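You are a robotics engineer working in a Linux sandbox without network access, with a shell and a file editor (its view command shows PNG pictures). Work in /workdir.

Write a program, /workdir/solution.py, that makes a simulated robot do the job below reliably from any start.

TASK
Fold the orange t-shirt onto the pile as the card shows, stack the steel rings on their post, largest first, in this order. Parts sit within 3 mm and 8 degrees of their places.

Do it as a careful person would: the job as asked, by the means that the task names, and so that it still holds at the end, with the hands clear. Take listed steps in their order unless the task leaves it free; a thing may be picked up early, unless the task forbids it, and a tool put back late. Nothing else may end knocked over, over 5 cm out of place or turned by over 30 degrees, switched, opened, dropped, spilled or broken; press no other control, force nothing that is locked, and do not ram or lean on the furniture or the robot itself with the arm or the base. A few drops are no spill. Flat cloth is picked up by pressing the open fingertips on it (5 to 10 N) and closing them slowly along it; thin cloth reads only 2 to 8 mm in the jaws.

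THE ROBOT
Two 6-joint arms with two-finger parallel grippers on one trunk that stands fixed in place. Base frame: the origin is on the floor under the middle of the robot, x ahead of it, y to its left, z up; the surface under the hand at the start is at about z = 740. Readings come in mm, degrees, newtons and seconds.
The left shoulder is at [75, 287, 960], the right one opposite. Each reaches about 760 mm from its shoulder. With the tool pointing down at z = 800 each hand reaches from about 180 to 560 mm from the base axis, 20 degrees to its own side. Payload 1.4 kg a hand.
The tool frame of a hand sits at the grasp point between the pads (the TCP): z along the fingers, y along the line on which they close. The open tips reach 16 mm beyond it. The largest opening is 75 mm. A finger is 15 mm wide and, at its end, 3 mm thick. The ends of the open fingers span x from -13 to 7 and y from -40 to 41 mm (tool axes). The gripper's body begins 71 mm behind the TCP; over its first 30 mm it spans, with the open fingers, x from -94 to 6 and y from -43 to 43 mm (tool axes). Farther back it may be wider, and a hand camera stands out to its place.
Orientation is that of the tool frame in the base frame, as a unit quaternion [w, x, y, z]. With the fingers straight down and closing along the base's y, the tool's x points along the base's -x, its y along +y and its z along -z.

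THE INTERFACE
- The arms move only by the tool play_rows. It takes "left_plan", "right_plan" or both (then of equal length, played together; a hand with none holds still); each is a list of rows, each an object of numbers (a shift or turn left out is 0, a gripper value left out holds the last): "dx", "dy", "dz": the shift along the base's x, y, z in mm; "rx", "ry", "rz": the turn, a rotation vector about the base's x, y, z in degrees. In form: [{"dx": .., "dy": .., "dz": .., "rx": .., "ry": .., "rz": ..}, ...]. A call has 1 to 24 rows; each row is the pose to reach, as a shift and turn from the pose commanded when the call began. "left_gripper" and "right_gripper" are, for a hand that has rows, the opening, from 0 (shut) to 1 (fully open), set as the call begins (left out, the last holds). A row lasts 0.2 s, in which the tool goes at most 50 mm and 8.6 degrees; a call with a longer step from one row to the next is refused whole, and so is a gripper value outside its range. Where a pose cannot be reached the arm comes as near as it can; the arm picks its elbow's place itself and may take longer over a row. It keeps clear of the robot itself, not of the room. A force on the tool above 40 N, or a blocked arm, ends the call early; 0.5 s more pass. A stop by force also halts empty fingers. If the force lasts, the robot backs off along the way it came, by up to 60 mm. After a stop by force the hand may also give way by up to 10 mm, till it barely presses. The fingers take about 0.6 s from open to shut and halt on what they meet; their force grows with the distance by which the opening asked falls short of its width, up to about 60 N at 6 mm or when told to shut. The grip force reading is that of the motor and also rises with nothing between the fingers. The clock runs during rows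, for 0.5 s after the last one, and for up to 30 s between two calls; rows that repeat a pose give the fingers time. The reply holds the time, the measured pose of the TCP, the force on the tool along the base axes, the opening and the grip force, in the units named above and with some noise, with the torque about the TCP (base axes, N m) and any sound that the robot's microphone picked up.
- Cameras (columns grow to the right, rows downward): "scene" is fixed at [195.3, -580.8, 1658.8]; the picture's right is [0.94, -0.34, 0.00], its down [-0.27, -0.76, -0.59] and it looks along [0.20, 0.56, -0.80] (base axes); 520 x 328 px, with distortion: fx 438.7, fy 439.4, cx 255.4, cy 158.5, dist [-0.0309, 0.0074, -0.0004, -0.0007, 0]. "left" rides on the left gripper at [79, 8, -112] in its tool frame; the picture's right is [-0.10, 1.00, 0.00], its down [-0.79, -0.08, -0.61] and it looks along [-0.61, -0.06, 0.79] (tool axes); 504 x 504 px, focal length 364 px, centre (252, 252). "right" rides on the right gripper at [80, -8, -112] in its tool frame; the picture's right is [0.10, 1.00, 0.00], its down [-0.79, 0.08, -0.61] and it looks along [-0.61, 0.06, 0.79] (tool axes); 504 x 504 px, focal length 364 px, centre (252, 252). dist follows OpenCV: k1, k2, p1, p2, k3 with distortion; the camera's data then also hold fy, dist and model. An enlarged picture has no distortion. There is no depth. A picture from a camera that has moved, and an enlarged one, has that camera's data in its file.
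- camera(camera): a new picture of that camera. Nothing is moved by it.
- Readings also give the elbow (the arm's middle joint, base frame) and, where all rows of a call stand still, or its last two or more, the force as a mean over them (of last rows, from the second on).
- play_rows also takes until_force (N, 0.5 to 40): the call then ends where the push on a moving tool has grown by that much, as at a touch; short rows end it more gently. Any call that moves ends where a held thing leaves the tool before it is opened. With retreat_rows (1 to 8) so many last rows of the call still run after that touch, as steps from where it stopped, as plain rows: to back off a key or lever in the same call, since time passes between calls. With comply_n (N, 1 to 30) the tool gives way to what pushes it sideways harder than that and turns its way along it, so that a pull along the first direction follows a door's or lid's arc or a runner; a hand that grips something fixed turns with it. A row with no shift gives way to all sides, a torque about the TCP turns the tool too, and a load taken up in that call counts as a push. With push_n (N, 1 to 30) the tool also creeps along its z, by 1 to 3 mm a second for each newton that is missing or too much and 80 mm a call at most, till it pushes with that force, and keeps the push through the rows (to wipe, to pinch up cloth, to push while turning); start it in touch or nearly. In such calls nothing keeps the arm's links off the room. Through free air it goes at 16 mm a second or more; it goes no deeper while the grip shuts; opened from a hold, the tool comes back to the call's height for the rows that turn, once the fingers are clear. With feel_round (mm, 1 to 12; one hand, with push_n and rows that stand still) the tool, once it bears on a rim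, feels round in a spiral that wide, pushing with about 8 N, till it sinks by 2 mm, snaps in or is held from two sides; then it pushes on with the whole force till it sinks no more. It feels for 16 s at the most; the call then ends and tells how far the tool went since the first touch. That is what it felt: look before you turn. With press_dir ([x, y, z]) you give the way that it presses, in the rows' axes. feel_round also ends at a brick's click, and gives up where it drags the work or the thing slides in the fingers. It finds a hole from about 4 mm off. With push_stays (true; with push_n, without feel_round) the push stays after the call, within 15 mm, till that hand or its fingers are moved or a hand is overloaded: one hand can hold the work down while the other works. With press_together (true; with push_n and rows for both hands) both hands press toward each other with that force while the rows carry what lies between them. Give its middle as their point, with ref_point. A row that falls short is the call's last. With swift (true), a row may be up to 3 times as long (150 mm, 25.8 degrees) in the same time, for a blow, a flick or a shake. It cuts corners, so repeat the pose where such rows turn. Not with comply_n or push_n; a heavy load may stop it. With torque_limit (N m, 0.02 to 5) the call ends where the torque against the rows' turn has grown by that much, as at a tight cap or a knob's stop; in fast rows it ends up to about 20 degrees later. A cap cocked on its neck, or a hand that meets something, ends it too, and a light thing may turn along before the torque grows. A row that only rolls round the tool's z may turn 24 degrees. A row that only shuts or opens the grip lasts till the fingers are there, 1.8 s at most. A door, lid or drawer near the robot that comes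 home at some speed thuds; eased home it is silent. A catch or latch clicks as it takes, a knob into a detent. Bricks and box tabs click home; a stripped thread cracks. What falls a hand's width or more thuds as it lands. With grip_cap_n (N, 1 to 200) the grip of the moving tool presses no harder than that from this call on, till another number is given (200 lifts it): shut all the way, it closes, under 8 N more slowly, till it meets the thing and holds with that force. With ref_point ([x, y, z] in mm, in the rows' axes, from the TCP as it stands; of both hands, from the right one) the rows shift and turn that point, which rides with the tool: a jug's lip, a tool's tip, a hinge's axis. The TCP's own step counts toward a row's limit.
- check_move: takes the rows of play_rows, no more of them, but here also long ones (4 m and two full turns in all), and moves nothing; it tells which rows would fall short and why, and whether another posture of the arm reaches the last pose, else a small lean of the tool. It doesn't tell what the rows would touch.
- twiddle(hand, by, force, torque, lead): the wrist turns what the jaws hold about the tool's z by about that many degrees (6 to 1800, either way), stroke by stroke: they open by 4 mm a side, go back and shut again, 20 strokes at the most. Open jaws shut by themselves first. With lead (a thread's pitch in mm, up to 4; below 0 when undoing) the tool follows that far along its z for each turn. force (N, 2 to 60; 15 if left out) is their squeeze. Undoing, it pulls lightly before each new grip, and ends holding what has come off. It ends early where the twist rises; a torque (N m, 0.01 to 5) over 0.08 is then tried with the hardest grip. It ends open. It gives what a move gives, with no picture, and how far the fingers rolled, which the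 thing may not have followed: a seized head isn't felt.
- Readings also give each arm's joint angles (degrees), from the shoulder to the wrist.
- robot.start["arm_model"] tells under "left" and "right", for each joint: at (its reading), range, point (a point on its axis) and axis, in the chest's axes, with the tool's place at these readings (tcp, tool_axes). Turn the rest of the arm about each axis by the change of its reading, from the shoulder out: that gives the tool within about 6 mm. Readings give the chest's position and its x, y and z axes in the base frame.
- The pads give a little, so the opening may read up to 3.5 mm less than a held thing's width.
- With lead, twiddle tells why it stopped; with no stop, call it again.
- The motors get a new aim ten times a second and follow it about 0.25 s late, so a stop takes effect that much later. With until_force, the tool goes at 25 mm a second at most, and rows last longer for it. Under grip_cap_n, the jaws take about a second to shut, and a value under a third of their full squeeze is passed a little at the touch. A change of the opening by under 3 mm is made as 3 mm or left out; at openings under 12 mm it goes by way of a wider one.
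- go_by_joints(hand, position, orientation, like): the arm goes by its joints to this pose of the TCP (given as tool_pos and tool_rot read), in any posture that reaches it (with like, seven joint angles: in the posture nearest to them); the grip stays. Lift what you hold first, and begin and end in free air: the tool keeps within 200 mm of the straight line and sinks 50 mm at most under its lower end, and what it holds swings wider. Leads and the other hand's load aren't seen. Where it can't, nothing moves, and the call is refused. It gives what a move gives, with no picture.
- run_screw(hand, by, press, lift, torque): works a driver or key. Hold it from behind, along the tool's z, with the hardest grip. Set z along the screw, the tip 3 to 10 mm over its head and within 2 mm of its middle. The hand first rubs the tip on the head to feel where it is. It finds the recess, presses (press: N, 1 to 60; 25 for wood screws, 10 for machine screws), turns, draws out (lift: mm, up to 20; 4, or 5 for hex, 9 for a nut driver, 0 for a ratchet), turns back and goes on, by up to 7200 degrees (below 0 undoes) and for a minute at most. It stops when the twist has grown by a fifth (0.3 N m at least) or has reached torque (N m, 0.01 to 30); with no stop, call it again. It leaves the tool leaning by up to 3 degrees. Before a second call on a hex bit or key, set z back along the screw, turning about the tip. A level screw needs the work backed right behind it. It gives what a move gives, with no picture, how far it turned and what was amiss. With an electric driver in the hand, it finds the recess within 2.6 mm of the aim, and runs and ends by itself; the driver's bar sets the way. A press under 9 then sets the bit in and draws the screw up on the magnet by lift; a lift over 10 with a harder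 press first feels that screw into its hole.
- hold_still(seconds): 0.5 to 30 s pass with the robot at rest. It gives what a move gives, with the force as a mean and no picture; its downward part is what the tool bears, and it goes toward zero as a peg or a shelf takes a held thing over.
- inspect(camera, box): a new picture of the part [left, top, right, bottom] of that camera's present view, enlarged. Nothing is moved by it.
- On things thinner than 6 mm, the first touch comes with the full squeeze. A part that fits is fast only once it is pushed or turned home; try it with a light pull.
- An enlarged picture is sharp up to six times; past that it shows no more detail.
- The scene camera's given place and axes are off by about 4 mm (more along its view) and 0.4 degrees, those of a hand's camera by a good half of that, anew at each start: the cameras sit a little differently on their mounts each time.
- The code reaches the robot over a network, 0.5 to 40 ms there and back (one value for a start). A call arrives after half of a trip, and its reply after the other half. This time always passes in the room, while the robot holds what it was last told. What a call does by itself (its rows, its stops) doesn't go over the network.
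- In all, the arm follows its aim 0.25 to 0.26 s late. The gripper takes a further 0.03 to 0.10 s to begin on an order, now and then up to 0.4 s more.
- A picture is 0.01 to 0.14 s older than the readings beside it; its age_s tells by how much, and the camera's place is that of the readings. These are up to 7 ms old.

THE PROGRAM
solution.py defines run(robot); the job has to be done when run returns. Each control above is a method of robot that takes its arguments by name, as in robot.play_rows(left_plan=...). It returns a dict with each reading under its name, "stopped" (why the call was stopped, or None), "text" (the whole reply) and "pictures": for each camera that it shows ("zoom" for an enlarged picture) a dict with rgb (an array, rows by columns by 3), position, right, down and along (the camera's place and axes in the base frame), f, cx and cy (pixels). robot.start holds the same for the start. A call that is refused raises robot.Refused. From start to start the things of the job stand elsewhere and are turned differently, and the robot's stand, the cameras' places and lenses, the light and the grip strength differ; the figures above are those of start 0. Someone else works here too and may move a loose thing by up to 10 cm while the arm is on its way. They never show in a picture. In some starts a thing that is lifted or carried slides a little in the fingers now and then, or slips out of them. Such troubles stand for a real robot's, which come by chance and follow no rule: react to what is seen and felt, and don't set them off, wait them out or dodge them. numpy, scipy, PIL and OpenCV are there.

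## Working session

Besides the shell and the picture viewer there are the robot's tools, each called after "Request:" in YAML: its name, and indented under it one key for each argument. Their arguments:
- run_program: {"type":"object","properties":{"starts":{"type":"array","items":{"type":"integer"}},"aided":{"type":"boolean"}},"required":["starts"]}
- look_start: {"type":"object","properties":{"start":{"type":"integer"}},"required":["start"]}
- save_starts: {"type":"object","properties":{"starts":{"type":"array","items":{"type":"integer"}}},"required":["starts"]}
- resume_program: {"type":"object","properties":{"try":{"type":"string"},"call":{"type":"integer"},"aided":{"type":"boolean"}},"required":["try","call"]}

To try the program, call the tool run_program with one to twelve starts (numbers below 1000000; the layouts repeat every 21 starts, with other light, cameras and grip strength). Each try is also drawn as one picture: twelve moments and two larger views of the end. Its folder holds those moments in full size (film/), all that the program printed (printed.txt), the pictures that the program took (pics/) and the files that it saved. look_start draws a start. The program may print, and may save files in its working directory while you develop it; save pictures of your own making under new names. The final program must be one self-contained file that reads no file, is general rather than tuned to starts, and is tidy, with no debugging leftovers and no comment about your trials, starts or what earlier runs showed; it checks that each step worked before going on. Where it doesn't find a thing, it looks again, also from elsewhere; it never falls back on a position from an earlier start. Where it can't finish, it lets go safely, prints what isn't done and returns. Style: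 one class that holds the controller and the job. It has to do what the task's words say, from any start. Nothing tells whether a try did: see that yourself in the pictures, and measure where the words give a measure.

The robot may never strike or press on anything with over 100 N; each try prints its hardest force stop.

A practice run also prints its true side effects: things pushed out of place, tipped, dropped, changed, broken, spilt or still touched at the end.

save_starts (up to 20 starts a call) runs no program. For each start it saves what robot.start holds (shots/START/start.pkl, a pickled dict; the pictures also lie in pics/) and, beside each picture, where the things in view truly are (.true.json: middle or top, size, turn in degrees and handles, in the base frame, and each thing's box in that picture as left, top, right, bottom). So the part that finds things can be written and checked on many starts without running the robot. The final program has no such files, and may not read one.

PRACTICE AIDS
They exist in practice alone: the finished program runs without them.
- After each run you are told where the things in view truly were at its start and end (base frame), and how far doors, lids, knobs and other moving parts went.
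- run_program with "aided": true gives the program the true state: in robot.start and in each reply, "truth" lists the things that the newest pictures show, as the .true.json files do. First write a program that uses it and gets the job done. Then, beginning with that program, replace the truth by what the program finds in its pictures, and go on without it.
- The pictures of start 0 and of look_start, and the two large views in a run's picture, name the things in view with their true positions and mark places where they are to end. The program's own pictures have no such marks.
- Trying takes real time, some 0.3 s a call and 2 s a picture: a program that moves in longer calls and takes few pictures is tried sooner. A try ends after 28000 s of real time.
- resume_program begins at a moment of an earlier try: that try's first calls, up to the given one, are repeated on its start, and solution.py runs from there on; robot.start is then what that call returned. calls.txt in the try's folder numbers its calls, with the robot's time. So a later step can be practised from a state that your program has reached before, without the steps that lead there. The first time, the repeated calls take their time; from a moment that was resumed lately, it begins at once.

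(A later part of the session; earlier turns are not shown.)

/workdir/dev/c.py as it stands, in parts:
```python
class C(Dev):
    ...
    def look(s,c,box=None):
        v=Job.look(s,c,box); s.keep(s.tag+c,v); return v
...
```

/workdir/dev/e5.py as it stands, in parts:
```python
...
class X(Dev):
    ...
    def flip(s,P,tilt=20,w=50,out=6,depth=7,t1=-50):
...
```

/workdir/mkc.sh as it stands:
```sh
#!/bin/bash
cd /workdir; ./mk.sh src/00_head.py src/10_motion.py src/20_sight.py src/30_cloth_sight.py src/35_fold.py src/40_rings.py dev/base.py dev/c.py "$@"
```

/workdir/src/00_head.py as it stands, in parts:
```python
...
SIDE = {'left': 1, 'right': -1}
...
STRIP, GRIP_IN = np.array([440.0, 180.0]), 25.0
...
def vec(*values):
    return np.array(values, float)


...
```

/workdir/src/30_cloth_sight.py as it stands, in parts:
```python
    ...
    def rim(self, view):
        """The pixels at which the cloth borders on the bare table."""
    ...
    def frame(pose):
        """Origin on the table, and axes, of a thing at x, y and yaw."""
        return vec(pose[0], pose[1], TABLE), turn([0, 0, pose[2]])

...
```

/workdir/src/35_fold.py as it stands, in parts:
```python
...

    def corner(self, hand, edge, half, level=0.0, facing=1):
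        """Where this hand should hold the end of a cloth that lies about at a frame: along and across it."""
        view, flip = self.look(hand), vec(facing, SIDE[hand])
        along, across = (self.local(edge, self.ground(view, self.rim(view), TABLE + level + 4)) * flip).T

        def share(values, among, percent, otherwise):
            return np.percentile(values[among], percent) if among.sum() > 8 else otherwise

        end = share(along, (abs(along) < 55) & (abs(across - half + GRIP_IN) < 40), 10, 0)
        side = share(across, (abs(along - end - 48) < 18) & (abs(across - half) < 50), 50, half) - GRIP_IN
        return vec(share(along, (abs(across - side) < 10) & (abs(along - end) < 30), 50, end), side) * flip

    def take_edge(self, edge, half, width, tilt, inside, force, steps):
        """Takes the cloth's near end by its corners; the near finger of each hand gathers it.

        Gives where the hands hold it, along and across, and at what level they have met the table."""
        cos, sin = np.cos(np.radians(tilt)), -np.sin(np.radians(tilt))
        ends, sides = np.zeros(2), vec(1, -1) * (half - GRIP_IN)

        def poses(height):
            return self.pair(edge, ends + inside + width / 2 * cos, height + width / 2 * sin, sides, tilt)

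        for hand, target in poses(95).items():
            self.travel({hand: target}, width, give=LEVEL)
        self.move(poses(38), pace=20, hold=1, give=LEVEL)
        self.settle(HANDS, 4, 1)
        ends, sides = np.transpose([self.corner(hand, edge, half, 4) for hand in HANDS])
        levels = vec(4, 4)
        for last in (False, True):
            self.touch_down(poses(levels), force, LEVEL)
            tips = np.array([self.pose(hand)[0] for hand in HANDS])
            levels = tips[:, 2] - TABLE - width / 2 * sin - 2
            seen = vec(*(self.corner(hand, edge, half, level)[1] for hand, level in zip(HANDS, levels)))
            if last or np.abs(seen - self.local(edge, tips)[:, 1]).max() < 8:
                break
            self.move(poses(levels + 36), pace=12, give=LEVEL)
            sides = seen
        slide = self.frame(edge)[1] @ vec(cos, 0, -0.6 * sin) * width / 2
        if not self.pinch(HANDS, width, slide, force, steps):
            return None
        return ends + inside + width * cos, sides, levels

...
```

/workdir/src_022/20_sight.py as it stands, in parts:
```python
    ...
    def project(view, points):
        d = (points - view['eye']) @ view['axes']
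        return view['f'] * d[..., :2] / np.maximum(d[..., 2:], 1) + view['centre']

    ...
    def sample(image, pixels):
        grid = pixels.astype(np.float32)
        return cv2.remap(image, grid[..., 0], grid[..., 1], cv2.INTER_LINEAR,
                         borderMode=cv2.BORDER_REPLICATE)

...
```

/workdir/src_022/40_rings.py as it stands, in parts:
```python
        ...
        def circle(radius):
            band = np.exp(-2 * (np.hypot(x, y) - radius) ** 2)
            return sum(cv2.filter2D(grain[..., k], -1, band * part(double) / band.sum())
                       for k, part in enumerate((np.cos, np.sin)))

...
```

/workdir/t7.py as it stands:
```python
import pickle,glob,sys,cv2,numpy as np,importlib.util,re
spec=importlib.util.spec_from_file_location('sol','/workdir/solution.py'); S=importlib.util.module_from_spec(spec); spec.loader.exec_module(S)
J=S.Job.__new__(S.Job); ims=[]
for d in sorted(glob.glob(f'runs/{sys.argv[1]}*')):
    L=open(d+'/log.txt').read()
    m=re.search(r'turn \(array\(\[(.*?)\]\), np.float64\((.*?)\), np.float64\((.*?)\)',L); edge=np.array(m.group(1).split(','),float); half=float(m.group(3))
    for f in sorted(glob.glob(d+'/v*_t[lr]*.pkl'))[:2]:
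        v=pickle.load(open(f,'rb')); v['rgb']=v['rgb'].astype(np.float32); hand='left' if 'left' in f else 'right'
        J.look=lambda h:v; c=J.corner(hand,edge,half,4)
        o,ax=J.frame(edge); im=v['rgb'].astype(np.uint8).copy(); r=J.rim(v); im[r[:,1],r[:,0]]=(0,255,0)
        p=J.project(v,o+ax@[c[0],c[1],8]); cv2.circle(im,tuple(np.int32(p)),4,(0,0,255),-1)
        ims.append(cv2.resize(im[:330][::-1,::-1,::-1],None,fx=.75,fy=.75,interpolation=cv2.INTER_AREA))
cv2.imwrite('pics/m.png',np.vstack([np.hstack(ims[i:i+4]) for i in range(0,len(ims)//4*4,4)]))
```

View /workdir/pics/m.png

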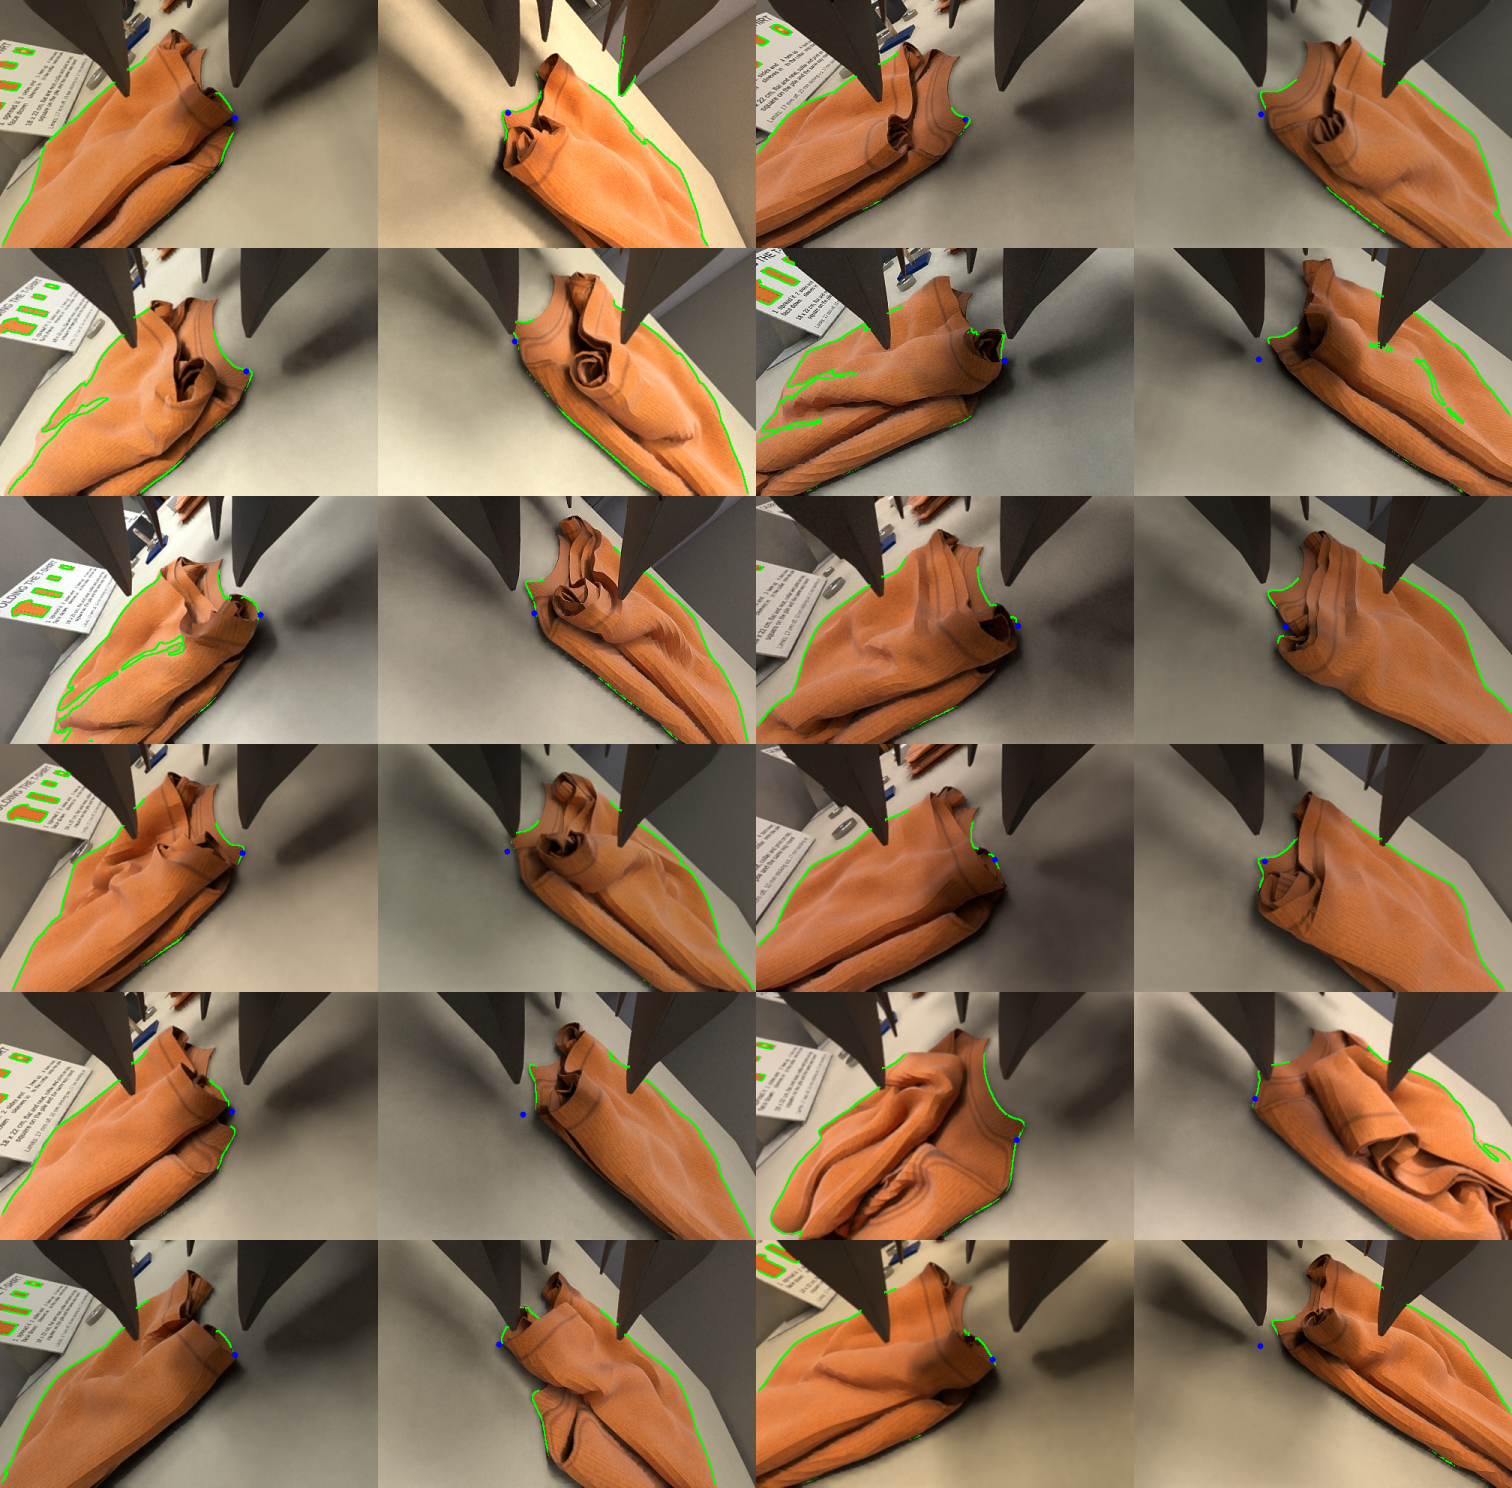

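```bash
cd /workdir; cat > ed.py <<'E'
def sub(path,a,b,n=1):
    s=open(path).read(); assert s.count(a)>=1,(path,a); open(path,'w').write(s.replace(a,b) if n==0 else s.replace(a,b,n))
def cut(path,start,end,new):
    s=open(path).read(); i=s.index(start); j=s.index(end,i) if end else len(s); open(path,'w').write(s[:i]+new+s[j:])
H,M,V,S,F,R,C='src/00_head.py','src/10_motion.py','src/20_sight.py','src/30_cloth_sight.py','src/35_fold.py','src/40_rings.py','dev/c.py'
E
python3 - <<'E'
from ed import *
cut(F,"    def corner(","    def take_edge(",'''    def corner(self, hand, edge, half, level, facing=1):
        """Where this hand should hold the end of a cloth that lies about at a frame: along and across it."""
        view, (origin, axes), flip = self.look(hand), self.frame(edge), vec(facing, SIDE[hand])
        along, across = np.arange(-55, 125), np.arange(half + 55, half - 75, -1)
        points = np.dstack(np.meshgrid(along * flip[0], across * flip[1], level + 4, indexing='ij'))
        cloth = self.sample(self.cloth(view), self.project(view, origin + points @ axes.T)) > 0.5
        if not 0.1 < cloth.mean() < 0.9:
            return vec(0, half - GRIP_IN) * flip
        cloth[-1], cloth[:, -1] = True, True
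        ends, sides = along[cloth.argmax(0)], across[cloth.argmax(1)]
        end = np.clip(np.percentile(ends[:-1], 20), -55, 55)
        side = max(np.median(sides[abs(along - end - 48) < 18]) - GRIP_IN, across[-12])
        return vec(min(np.median(ends[abs(across - side) < 10]), end + 25), side) * flip

''')
sub('t7.py',"r=J.rim(v); im[r[:,1],r[:,0]]=(0,255,0)","cv2.drawContours(im,cv2.findContours(np.uint8(J.cloth(v)),cv2.RETR_LIST,cv2.CHAIN_APPROX_NONE)[0],-1,(0,255,0),1)")
sub('t7.py',"        ims.append","        p=J.project(v,o+ax@[c[0]+48,c[1]+25*S.SIDE[hand],8]); cv2.circle(im,tuple(np.int32(p)),4,(255,0,255),-1)\n        ims.append")
E
./mkc.sh dev/c1.py; python3 t7.py 022
```

```text
(no output)
```

View /workdir/pics/m.png

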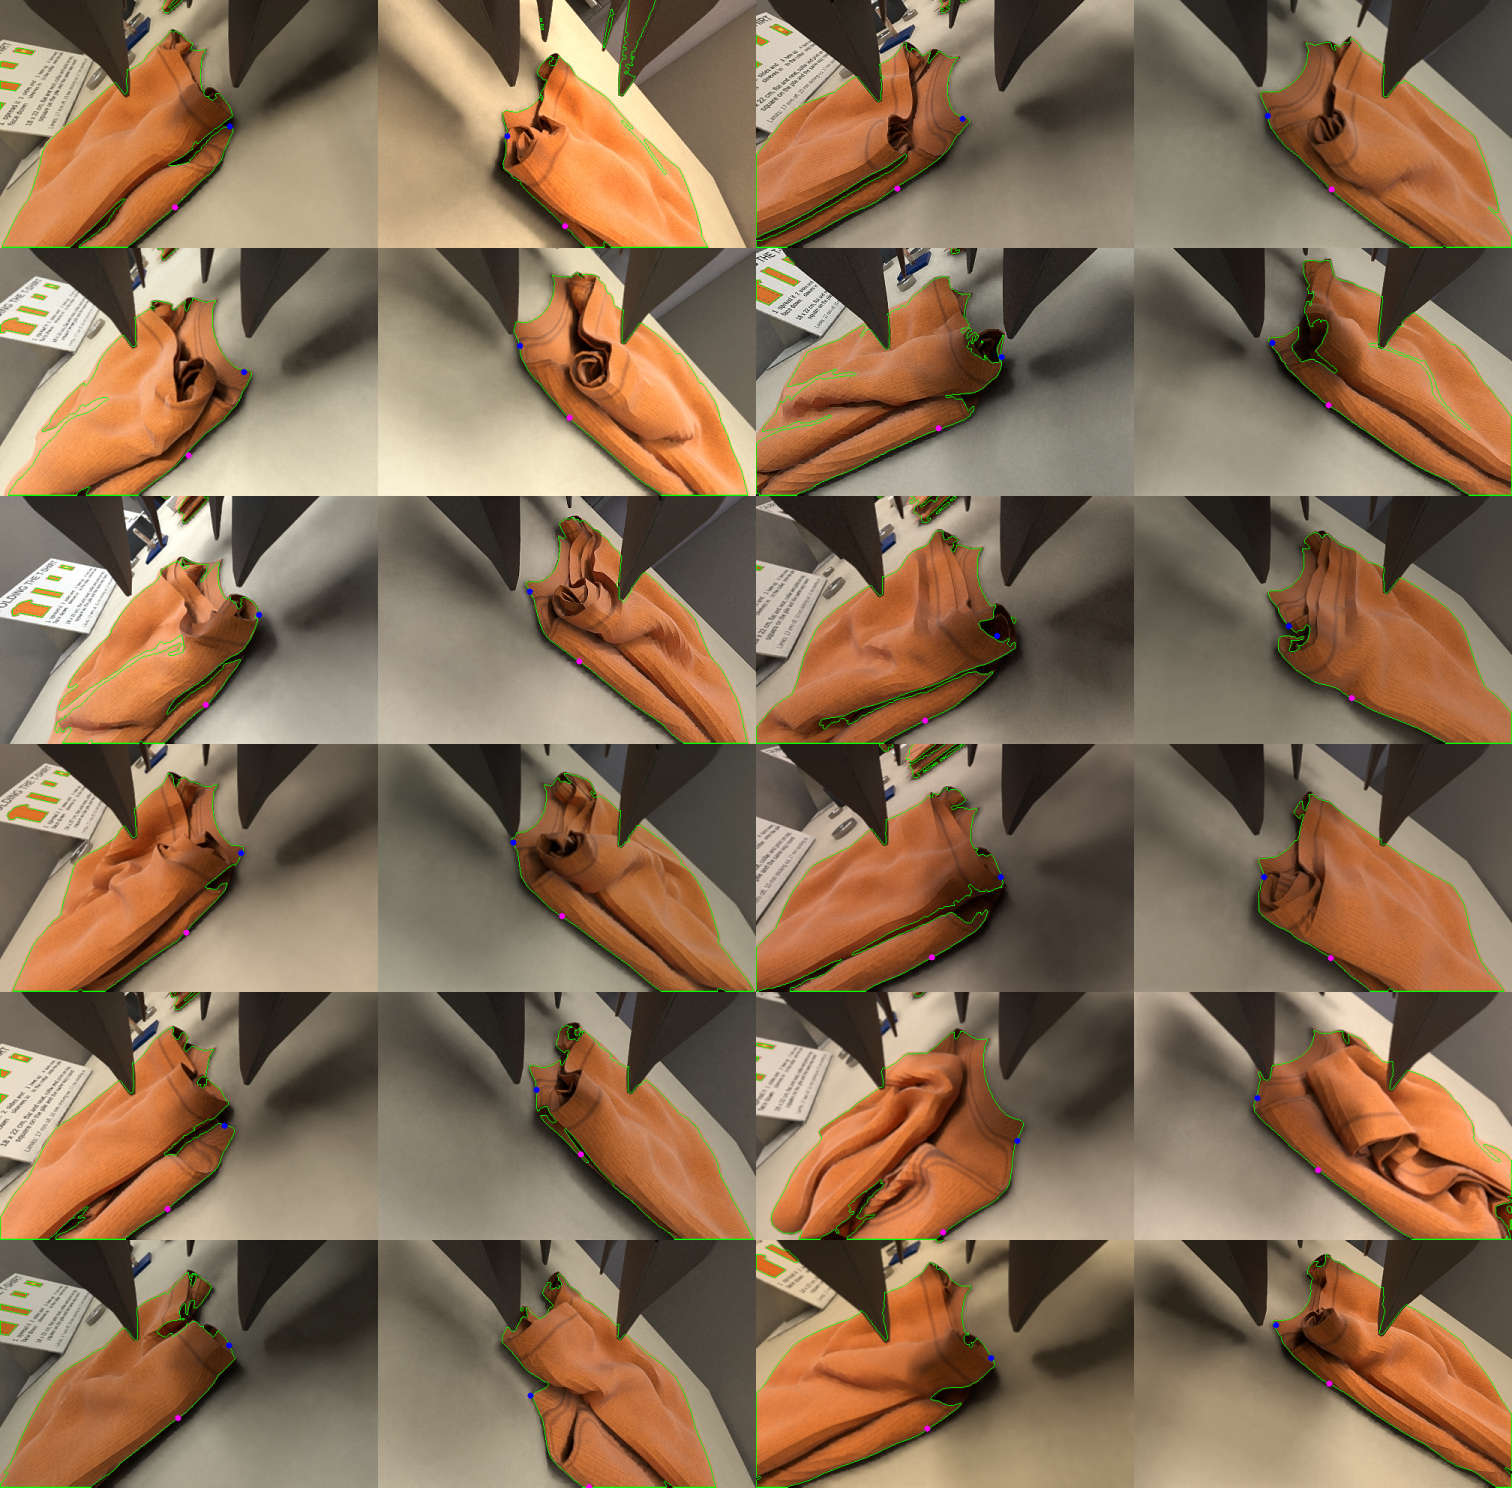

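Request:
run_program:
  starts: [1008,1030,1052,1075,1097,1120,1142,1165,1188,1211,1236,1258]
  aided: true

```text
start 1008: the program ran to its end; ended at 201 s after 138 calls; force stops 1, the hardest at 40 N; side effects: dummy tee is still touched; picture: runs/025_start1008/film.png
truly, at the start (base frame, mm): orange t-shirt middle [415.0, 296.0, 742.0], its own corners (two of the hem, then the upper outer ends) [[185.0, 127.0, 742.0], [182.0, 460.0, 742.0], [527.0, 550.0, 743.0], [533.0, 45.0, 743.0]], the middle of its top edge [618.0, 298.0, 742.0], 100% lying open; large ballast ring middle [538.0, -168.0, 746.0], turned -92.0 degrees; medium ballast ring middle [569.0, -40.0, 746.0], turned -77.0 degrees; small ballast ring middle [487.0, -257.0, 746.0], turned 135.0 degrees; tiny ballast ring middle [605.0, -239.0, 746.0], turned 64.0 degrees; brown carton left bottom flap middle [250.0, -560.0, 748.0], turned to 0.0 degrees (shut 90.0, open 0.0); probe box middle [230.0, -360.0, 755.0], turned -87.0 degrees; brown carton left wall middle [335.0, -560.0, 748.0], turned to 2.0 degrees (shut 90.0, open 0.0); gauge block box middle [320.0, -360.0, 754.0], turned -94.0 degrees; brown carton front bottom flap middle [246.0, -595.0, 742.0], turned to 0.0 degrees (shut 90.0, open 0.0); brown carton middle [335.0, -595.0, 742.0], turned -90.0 degrees; load cell box middle [410.0, -360.0, 760.0], turned -85.0 degrees; brown carton left top flap middle [420.0, -560.0, 748.0], turned to 0.0 degrees (shut 90.0, open 0.0); brown carton front top flap middle [424.0, -595.0, 742.0], turned to 0.0 degrees (shut 90.0, open 0.0); folded orange t-shirt middle [288.0, -175.0, 771.0], turned -87.0 degrees; folded orange t-shirt middle [299.0, -169.0, 750.0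], turned -90.0 degrees
truly, at the end (base frame, mm): orange t-shirt middle [184.0, -196.0, 825.0], its own corners (two of the hem, then the upper outer ends) [[151.0, -152.0, 886.0], [169.0, -293.0, 885.0], [186.0, -126.0, 841.0], [193.0, -253.0, 842.0]], the middle of its top edge [108.0, -221.0, 858.0], 17% lying open; large ballast ring middle [538.0, -168.0, 746.0], turned -92.0 degrees; medium ballast ring middle [569.0, -40.0, 746.0], turned -77.0 degrees; small ballast ring middle [487.0, -257.0, 746.0], turned 135.0 degrees; tiny ballast ring middle [605.0, -239.0, 746.0], turned 64.0 degrees; probe box middle [230.0, -360.0, 755.0], turned -87.0 degrees; gauge block box middle [320.0, -360.0, 754.0], turned -94.0 degrees; folded orange t-shirt middle [288.0, -175.0, 771.0], turned -87.0 degrees; load cell box middle [410.0, -360.0, 760.0], turned -85.0 degrees; folded orange t-shirt middle [299.0, -169.0, 750.0], turned -90.0 degrees; brown carton left bottom flap middle [250.0, -560.0, 748.0], turned to 0.0 degrees (shut 90.0, open 0.0); brown carton left wall middle [335.0, -560.0, 748.0], turned to 2.0 degrees (shut 90.0, open 0.0); address label middle [560.0, -380.0, 815.0], turned -90.0 degrees; brown carton front bottom flap middle [246.0, -595.0, 742.0], turned to 0.0 degrees (shut 90.0, open 0.0); brown carton left top flap middle [420.0, -560.0, 748.0], turned to 0.0 degrees (shut 90.0, open 0.0); brown carton middle [335.0, -595.0, 742.0], turned -90.0 degrees
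truly, parts that move: brown carton left bottom flap turns from 90 (shut) to 0 (open) degrees: 0 at the start, 0 to 0 on the way, 0 at the end; brown carton left wall turns from 90 (shut) to 0 (open) degrees: 2 at the start, 2 to 2 on the way, 2 at the end; brown carton front bottom flap turns from 90 (shut) to 0 (open) degrees: 0 at the start, 0 to 0 on the way, 0 at the end; brown carton left top flap turns from 90 (shut) to 0 (open) degrees: 0 at the start, 0 to 0 on the way, 0 at the end; brown carton front top flap turns from 90 (shut) to 0 (open) degrees: 0 at the start, 0 to 0 on the way, 0 at the end; brown carton back bottom flap turns from 90 (shut) to 0 (open) degrees: 0 at the start, 0 to 0 on the way, 0 at the end; brown carton back wall turns from 90 (shut) to 0 (open) degrees: 178 at the start, 178 to 178 on the way, 178 at the end; brown carton back top flap turns from 90 (shut) to 0 (open) degrees: 0 at the start, 0 to 0 on the way, 0 at the end

start 1030: the program ran to its end; ended at 207 s after 133 calls; force stops 1, the hardest at 40 N; side effects: none; picture: runs/025_start1030/film.png
truly, at the start (base frame, mm): orange t-shirt middle [411.0, 298.0, 742.0], its own corners (two of the hem, then the upper outer ends) [[196.0, 110.0, 742.0], [165.0, 442.0, 742.0], [502.0, 560.0, 743.0], [549.0, 57.0, 743.0]], the middle of its top edge [613.0, 317.0, 742.0], 100% lying open; large ballast ring middle [480.0, -180.0, 746.0], turned -90.0 degrees; medium ballast ring middle [606.0, -108.0, 746.0], turned -51.0 degrees; small ballast ring middle [597.0, -242.0, 746.0], turned 15.0 degrees; tiny ballast ring middle [479.0, 4.0, 746.0], turned 140.0 degrees; probe box middle [230.0, -360.0, 755.0], turned -87.0 degrees; brown carton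 left bottom flap middle [250.0, -560.0, 748.0], turned to 0.0 degrees (shut 90.0, open 0.0); gauge block box middle [320.0, -360.0, 754.0], turned -94.0 degrees; brown carton left wall middle [335.0, -560.0, 748.0], turned to 2.0 degrees (shut 90.0, open 0.0); brown carton front bottom flap middle [246.0, -595.0, 742.0], turned to 0.0 degrees (shut 90.0, open 0.0); brown carton middle [335.0, -595.0, 742.0], turned -90.0 degrees; load cell box middle [410.0, -360.0, 760.0], turned -85.0 degrees; brown carton left top flap middle [420.0, -560.0, 748.0], turned to 0.0 degrees (shut 90.0, open 0.0); folded orange t-shirt middle [292.0, -92.0, 771.0], turned -91.0 degrees; brown carton front top flap middle [424.0, -595.0, 742.0], turned to 0.0 degrees (shut 90.0, open 0.0); folded orange t-shirt middle [302.0, -90.0, 750.0], turned -94.0 degrees
truly, at the end (base frame, mm): orange t-shirt middle [256.0, -116.0, 806.0], its own corners (two of the hem, then the upper outer ends) [[306.0, -67.0, 830.0], [352.0, -141.0, 796.0], [242.0, -49.0, 820.0], [236.0, -67.0, 834.0]], the middle of its top edge [263.0, -156.0, 840.0], 21% lying open; large ballast ring middle [480.0, -180.0, 746.0], turned -90.0 degrees; medium ballast ring middle [606.0, -108.0, 746.0], turned -51.0 degrees; small ballast ring middle [597.0, -242.0, 746.0], turned 15.0 degrees; tiny ballast ring middle [479.0, 4.0, 746.0], turned 140.0 degrees; probe box middle [230.0, -360.0, 755.0], turned -87.0 degrees; gauge block box middle [320.0, -360.0, 754.0], turned -94.0 degrees; load cell box middle [410.0, -360.0, 760.0], turned -85.0 degrees; folded orange t-shirt middle [292.0, -92.0, 771.0], turned -91.0 degrees; folded orange t-shirt middle [302.0, -90.0, 750.0], turned -94.0 degrees; brown carton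 left bottom flap middle [250.0, -560.0, 748.0], turned to 0.0 degrees (shut 90.0, open 0.0); brown carton left wall middle [335.0, -560.0, 748.0], turned to 2.0 degrees (shut 90.0, open 0.0); address label middle [560.0, -380.0, 815.0], turned -90.0 degrees; brown carton front bottom flap middle [246.0, -595.0, 742.0], turned to 0.0 degrees (shut 90.0, open 0.0); brown carton left top flap middle [420.0, -560.0, 748.0], turned to 0.0 degrees (shut 90.0, open 0.0); brown carton middle [335.0, -595.0, 742.0], turned -90.0 degrees
truly, parts that move: brown carton left bottom flap turns from 90 (shut) to 0 (open) degrees: 0 at the start, 0 to 0 on the way, 0 at the end; brown carton left wall turns from 90 (shut) to 0 (open) degrees: 2 at the start, 2 to 2 on the way, 2 at the end; brown carton front bottom flap turns from 90 (shut) to 0 (open) degrees: 0 at the start, 0 to 0 on the way, 0 at the end; brown carton left top flap turns from 90 (shut) to 0 (open) degrees: 0 at the start, 0 to 0 on the way, 0 at the end; brown carton front top flap turns from 90 (shut) to 0 (open) degrees: 0 at the start, 0 to 0 on the way, 0 at the end; brown carton back bottom flap turns from 90 (shut) to 0 (open) degrees: 0 at the start, 0 to 0 on the way, 0 at the end

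start 1052: the program ran to its end; ended at 196 s after 131 calls; force stops 0; side effects: dummy tee is still touched; picture: runs/025_start1052/film.png
truly, at the start (base frame, mm): orange t-shirt middle [416.0, 297.0, 742.0], its own corners (two of the hem, then the upper outer ends) [[207.0, 103.0, 742.0], [166.0, 434.0, 742.0], [499.0, 561.0, 743.0], [561.0, 60.0, 743.0]], the middle of its top edge [617.0, 321.0, 742.0], 100% lying open; large ballast ring middle [490.0, -164.0, 746.0], turned -93.0 degrees; medium ballast ring middle [565.0, -47.0, 746.0], turned 99.0 degrees; small ballast ring middle [403.0, 33.0, 746.0], turned -107.0 degrees; tiny ballast ring middle [532.0, -236.0, 746.0], turned 107.0 degrees; probe box middle [230.0, -360.0, 755.0], turned -87.0 degrees; brown carton left bottom flap middle [250.0, -560.0, 748.0], turned to 0.0 degrees (shut 90.0, open 0.0); gauge block box middle [320.0, -360.0, 754.0], turned -94.0 degrees; brown carton left wall middle [335.0, -560.0, 748.0], turned to 2.0 degrees (shut 90.0, open 0.0); brown carton front bottom flap middle [246.0, -595.0, 742.0], turned to 0.0 degrees (shut 90.0, open 0.0); brown carton middle [335.0, -595.0, 742.0], turned -90.0 degrees; load cell box middle [410.0, -360.0, 760.0], turned -85.0 degrees; brown carton left top flap middle [420.0, -560.0, 748.0], turned to 0.0 degrees (shut 90.0, open 0.0); brown carton front top flap middle [424.0, -595.0, 742.0], turned to 0.0 degrees (shut 90.0, open 0.0); address label middle [560.0, -380.0, 815.0], turned -90.0 degrees; folded orange t-shirt middle [288.0, -162.0, 771.0], turned -86.0 degrees
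truly, at the end (base frame, mm): orange t-shirt middle [195.0, -154.0, 815.0], its own corners (two of the hem, then the upper outer ends) [[160.0, -133.0, 874.0], [212.0, -247.0, 847.0], [205.0, -88.0, 836.0], [208.0, -164.0, 824.0]], the middle of its top edge [139.0, -160.0, 858.0], 14% lying open; large ballast ring middle [490.0, -164.0, 746.0], turned -93.0 degrees; medium ballast ring middle [565.0, -47.0, 746.0], turned 99.0 degrees; small ballast ring middle [403.0, 33.0, 746.0], turned -107.0 degrees; tiny ballast ring middle [532.0, -236.0, 746.0], turned 107.0 degrees; probe box middle [230.0, -360.0, 755.0], turned -87.0 degrees; gauge block box middle [320.0, -360.0, 754.0], turned -94.0 degrees; load cell box middle [410.0, -360.0, 760.0], turned -85.0 degrees; folded orange t-shirt middle [288.0, -162.0, 771.0], turned -86.0 degrees; folded orange t-shirt middle [300.0, -155.0, 750.0], turned -88.0 degrees; brown carton left bottom flap middle [250.0, -560.0, 748.0], turned to 0.0 degrees (shut 90.0, open 0.0); brown carton left wall middle [335.0, -560.0, 748.0], turned to 2.0 degrees (shut 90.0, open 0.0); address label middle [560.0, -380.0, 815.0], turned -90.0 degrees; brown carton front bottom flap middle [246.0, -595.0, 742.0], turned to 0.0 degrees (shut 90.0, open 0.0); brown carton left top flap middle [420.0, -560.0, 748.0], turned to 0.0 degrees (shut 90.0, open 0.0); brown carton middle [335.0, -595.0, 742.0], turned -90.0 degrees
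truly, parts that move: brown carton left bottom flap turns from 90 (shut) to 0 (open) degrees: 0 at the start, 0 to 0 on the way, 0 at the end; brown carton left wall turns from 90 (shut) to 0 (open) degrees: 2 at the start, 2 to 2 on the way, 2 at the end; brown carton front bottom flap turns from 90 (shut) to 0 (open) degrees: 0 at the start, 0 to 0 on the way, 0 at the end; brown carton left top flap turns from 90 (shut) to 0 (open) degrees: 0 at the start, 0 to 0 on the way, 0 at the end; brown carton front top flap turns from 90 (shut) to 0 (open) degrees: 0 at the start, 0 to 0 on the way, 0 at the end; brown carton back bottom flap turns from 90 (shut) to 0 (open) degrees: 0 at the start, 0 to 0 on the way, 0 at the end; brown carton back wall turns from 90 (shut) to 0 (open) degrees: 178 at the start, 178 to 178 on the way, 178 at the end; brown carton back top flap turns from 90 (shut) to 0 (open) degrees: 0 at the start, 0 to 0 on the way, 0 at the end

start 1075: the program ran to its end; ended at 209 s after 139 calls; force stops 0; side effects: none; picture: runs/025_start1075/film.png
truly, at the start (base frame, mm): orange t-shirt middle [446.0, 179.0, 742.0], its own corners (two of the hem, then the upper outer ends) [[228.0, -4.0, 742.0], [203.0, 328.0, 742.0], [542.0, 440.0, 743.0], [580.0, -64.0, 743.0]], the middle of its top edge [648.0, 195.0, 742.0], 100% lying open; large ballast ring middle [530.0, -280.0, 746.0], turned -90.0 degrees; medium ballast ring middle [640.0, -117.0, 746.0], turned 70.0 degrees; small ballast ring middle [604.0, -238.0, 746.0], turned 67.0 degrees; tiny ballast ring middle [541.0, -379.0, 746.0], turned 68.0 degrees; folded orange t-shirt middle [341.0, -236.0, 771.0], turned -87.0 degrees; folded orange t-shirt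 middle [352.0, -230.0, 750.0], turned -90.0 degrees; probe box middle [280.0, -460.0, 755.0], turned -87.0 degrees; gauge block box middle [370.0, -460.0, 754.0], turned -94.0 degrees; load cell box middle [460.0, -460.0, 760.0], turned -85.0 degrees; address label middle [610.0, -480.0, 815.0], turned -90.0 degrees
truly, at the end (base frame, mm): orange t-shirt middle [333.0, -248.0, 801.0], its own corners (two of the hem, then the upper outer ends) [[416.0, -210.0, 788.0], [428.0, -299.0, 787.0], [357.0, -191.0, 792.0], [353.0, -264.0, 798.0]], the middle of its top edge [423.0, -217.0, 810.0], 23% lying open; large ballast ring middle [530.0, -280.0, 746.0], turned -90.0 degrees; medium ballast ring middle [640.0, -117.0, 746.0], turned 70.0 degrees; small ballast ring middle [604.0, -238.0, 746.0], turned 67.0 degrees; tiny ballast ring middle [541.0, -379.0, 746.0], turned 68.0 degrees; folded orange t-shirt middle [341.0, -236.0, 771.0], turned -87.0 degrees; probe box middle [280.0, -460.0, 755.0], turned -87.0 degrees; folded orange t-shirt middle [352.0, -230.0, 750.0], turned -90.0 degrees; gauge block box middle [370.0, -460.0, 754.0], turned -94.0 degrees; load cell box middle [460.0, -460.0, 760.0], turned -85.0 degrees; brown carton left bottom flap middle [300.0, -660.0, 748.0], turned to 0.0 degrees (shut 90.0, open 0.0); address label middle [610.0, -480.0, 815.0], turned -90.0 degrees; brown carton left wall middle [385.0, -660.0, 748.0], turned to 2.0 degrees (shut 90.0, open 0.0); brown carton front bottom flap middle [296.0, -695.0, 742.0], turned to 0.0 degrees (shut 90.0, open 0.0); label feeder middle [636.0, -480.0, 777.0], turned -90.0 degrees; brown carton left top flap middle [470.0, -660.0, 748.0], turned to 0.0 degrees (shut 90.0, open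 0.0)
truly, parts that move: brown carton left bottom flap turns from 90 (shut) to 0 (open) degrees: 0 at the start, 0 to 0 on the way, 0 at the end; brown carton front bottom flap turns from 90 (shut) to 0 (open) degrees: 0 at the start, 0 to 0 on the way, 0 at the end; brown carton left wall turns from 90 (shut) to 0 (open) degrees: 2 at the start, 2 to 2 on the way, 2 at the end; brown carton left top flap turns from 90 (shut) to 0 (open) degrees: 0 at the start, 0 to 0 on the way, 0 at the end; brown carton front top flap turns from 90 (shut) to 0 (open) degrees: 0 at the start, 0 to 0 on the way, 0 at the end

start 1097: the program ran to its end; ended at 215 s after 135 calls; force stops 1, the hardest at 44 N; side effects: dummy tee is still touched; picture: runs/025_start1097/film.png
truly, at the start (base frame, mm): orange t-shirt middle [458.0, 316.0, 742.0], its own corners (two of the hem, then the upper outer ends) [[232.0, 142.0, 742.0], [221.0, 475.0, 742.0], [564.0, 572.0, 743.0], [581.0, 68.0, 743.0]], the middle of its top edge [661.0, 323.0, 742.0], 100% lying open; large ballast ring middle [480.0, -180.0, 746.0], turned -90.0 degrees; medium ballast ring middle [602.0, -74.0, 746.0], turned 22.0 degrees; small ballast ring middle [553.0, -212.0, 746.0], turned 129.0 degrees; tiny ballast ring middle [671.0, -268.0, 746.0], turned 53.0 degrees; brown carton left bottom flap middle [250.0, -560.0, 748.0], turned to 0.0 degrees (shut 90.0, open 0.0); probe box middle [230.0, -360.0, 755.0], turned -87.0 degrees; brown carton left wall middle [335.0, -560.0, 748.0], turned to 2.0 degrees (shut 90.0, open 0.0); brown carton front bottom flap middle [246.0, -595.0, 742.0], turned to 0.0 degrees (shut 90.0, open 0.0); gauge block box middle [320.0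, -360.0, 754.0], turned -94.0 degrees; folded orange t-shirt middle [285.0, -98.0, 771.0], turned -88.0 degrees; brown carton middle [335.0, -595.0, 742.0], turned -90.0 degrees; folded orange t-shirt middle [295.0, -94.0, 750.0], turned -91.0 degrees; load cell box middle [410.0, -360.0, 760.0], turned -85.0 degrees; brown carton left top flap middle [420.0, -560.0, 748.0], turned to 0.0 degrees (shut 90.0, open 0.0); brown carton front top flap middle [424.0, -595.0, 742.0], turned to 0.0 degrees (shut 90.0, open 0.0)
truly, at the end (base frame, mm): orange t-shirt middle [254.0, -136.0, 797.0], its own corners (two of the hem, then the upper outer ends) [[363.0, -56.0, 808.0], [363.0, -128.0, 807.0], [227.0, -75.0, 809.0], [271.0, -172.0, 802.0]], the middle of its top edge [258.0, -214.0, 813.0], 26% lying open; large ballast ring middle [480.0, -180.0, 746.0], turned -90.0 degrees; medium ballast ring middle [602.0, -74.0, 746.0], turned 22.0 degrees; small ballast ring middle [553.0, -212.0, 746.0], turned 129.0 degrees; tiny ballast ring middle [671.0, -268.0, 746.0], turned 53.0 degrees; probe box middle [230.0, -360.0, 755.0], turned -87.0 degrees; gauge block box middle [320.0, -360.0, 754.0], turned -94.0 degrees; load cell box middle [410.0, -360.0, 760.0], turned -85.0 degrees; folded orange t-shirt middle [285.0, -98.0, 771.0], turned -88.0 degrees; folded orange t-shirt middle [295.0, -94.0, 750.0], turned -91.0 degrees; brown carton left bottom flap middle [250.0, -560.0, 748.0], turned to 0.0 degrees (shut 90.0, open 0.0); brown carton left wall middle [335.0, -560.0, 748.0], turned to 2.0 degrees (shut 90.0, open 0.0); address label middle [560.0, -380.0, 815.0], turned -90.0 degrees; brown carton front bottom flap middle [246.0, -595.0, 742.0], turned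 to 0.0 degrees (shut 90.0, open 0.0); brown carton left top flap middle [420.0, -560.0, 748.0], turned to 0.0 degrees (shut 90.0, open 0.0); brown carton middle [335.0, -595.0, 742.0], turned -90.0 degrees
truly, parts that move: brown carton left bottom flap turns from 90 (shut) to 0 (open) degrees: 0 at the start, 0 to 0 on the way, 0 at the end; brown carton left wall turns from 90 (shut) to 0 (open) degrees: 2 at the start, 2 to 2 on the way, 2 at the end; brown carton front bottom flap turns from 90 (shut) to 0 (open) degrees: 0 at the start, 0 to 0 on the way, 0 at the end; brown carton left top flap turns from 90 (shut) to 0 (open) degrees: 0 at the start, 0 to 0 on the way, 0 at the end; brown carton front top flap turns from 90 (shut) to 0 (open) degrees: 0 at the start, 0 to 0 on the way, 0 at the end; brown carton back bottom flap turns from 90 (shut) to 0 (open) degrees: 0 at the start, 0 to 0 on the way, 0 at the end; brown carton back wall turns from 90 (shut) to 0 (open) degrees: 178 at the start, 178 to 178 on the way, 178 at the end; brown carton back top flap turns from 90 (shut) to 0 (open) degrees: 0 at the start, 0 to 0 on the way, 0 at the end

start 1120: the program ran to its end; ended at 229 s after 143 calls; force stops 0; side effects: none; picture: runs/025_start1120/film.png
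truly, at the start (base frame, mm): orange t-shirt middle [421.0, 270.0, 742.0], its own corners (two of the hem, then the upper outer ends) [[202.0, 88.0, 742.0], [178.0, 420.0, 742.0], [518.0, 530.0, 743.0], [553.0, 27.0, 743.0]], the middle of its top edge [623.0, 285.0, 742.0], 100% lying open; large ballast ring middle [614.0, -129.0, 746.0], turned -100.0 degrees; medium ballast ring middle [569.0, -46.0, 746.0], turned 90.0 degrees; small ballast ring middle [477.0, 10.0, 746.0], turned 97.0 degrees; tiny ballast ring middle [400.0, -273.0, 746.0], turned -11.0 degrees; folded orange t-shirt middle [287.0, -106.0, 771.0], turned -88.0 degrees; folded orange t-shirt middle [298.0, -101.0, 750.0], turned -90.0 degrees; gauge block box middle [320.0, -360.0, 754.0], turned -94.0 degrees; load cell box middle [410.0, -360.0, 760.0], turned -85.0 degrees; probe box middle [230.0, -360.0, 755.0], turned -87.0 degrees; address label middle [560.0, -380.0, 815.0], turned -90.0 degrees; label feeder middle [586.0, -380.0, 777.0], turned -90.0 degrees
truly, at the end (base frame, mm): orange t-shirt middle [289.0, -99.0, 800.0], its own corners (two of the hem, then the upper outer ends) [[362.0, -42.0, 788.0], [395.0, -130.0, 793.0], [281.0, -38.0, 799.0], [330.0, -104.0, 808.0]], the middle of its top edge [380.0, -115.0, 803.0], 22% lying open; large ballast ring middle [614.0, -129.0, 746.0], turned -100.0 degrees; medium ballast ring middle [569.0, -46.0, 746.0], turned 90.0 degrees; small ballast ring middle [477.0, 10.0, 746.0], turned 97.0 degrees; tiny ballast ring middle [400.0, -273.0, 746.0], turned -11.0 degrees; probe box middle [230.0, -360.0, 755.0], turned -87.0 degrees; gauge block box middle [320.0, -360.0, 754.0], turned -94.0 degrees; load cell box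 middle [410.0, -360.0, 760.0], turned -85.0 degrees; folded orange t-shirt middle [287.0, -106.0, 771.0], turned -88.0 degrees; folded orange t-shirt middle [298.0, -101.0, 750.0], turned -90.0 degrees; brown carton left bottom flap middle [250.0, -560.0, 748.0], turned to 0.0 degrees (shut 90.0, open 0.0); brown carton left wall middle [335.0, -560.0, 748.0], turned to 2.0 degrees (shut 90.0, open 0.0); address label middle [560.0, -380.0, 815.0], turned -90.0 degrees; brown carton front bottom flap middle [246.0, -595.0, 742.0], turned to 0.0 degrees (shut 90.0, open 0.0); brown carton left top flap middle [420.0, -560.0, 748.0], turned to 0.0 degrees (shut 90.0, open 0.0); brown carton middle [335.0, -595.0, 742.0], turned -90.0 degrees
truly, parts that move: brown carton left wall turns from 90 (shut) to 0 (open) degrees: 2 at the start, 2 to 2 on the way, 2 at the end; brown carton left top flap turns from 90 (shut) to 0 (open) degrees: 0 at the start, 0 to 0 on the way, 0 at the end; brown carton front top flap turns from 90 (shut) to 0 (open) degrees: 0 at the start, 0 to 0 on the way, 0 at the end; brown carton left bottom flap turns from 90 (shut) to 0 (open) degrees: 0 at the start, 0 to 0 on the way, 0 at the end; brown carton front bottom flap turns from 90 (shut) to 0 (open) degrees: 0 at the start, 0 to 0 on the way, 0 at the end

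start 1142: the program ran to its end; ended at 225 s after 142 calls; force stops 0; side effects: none; picture: runs/025_start1142/film.png
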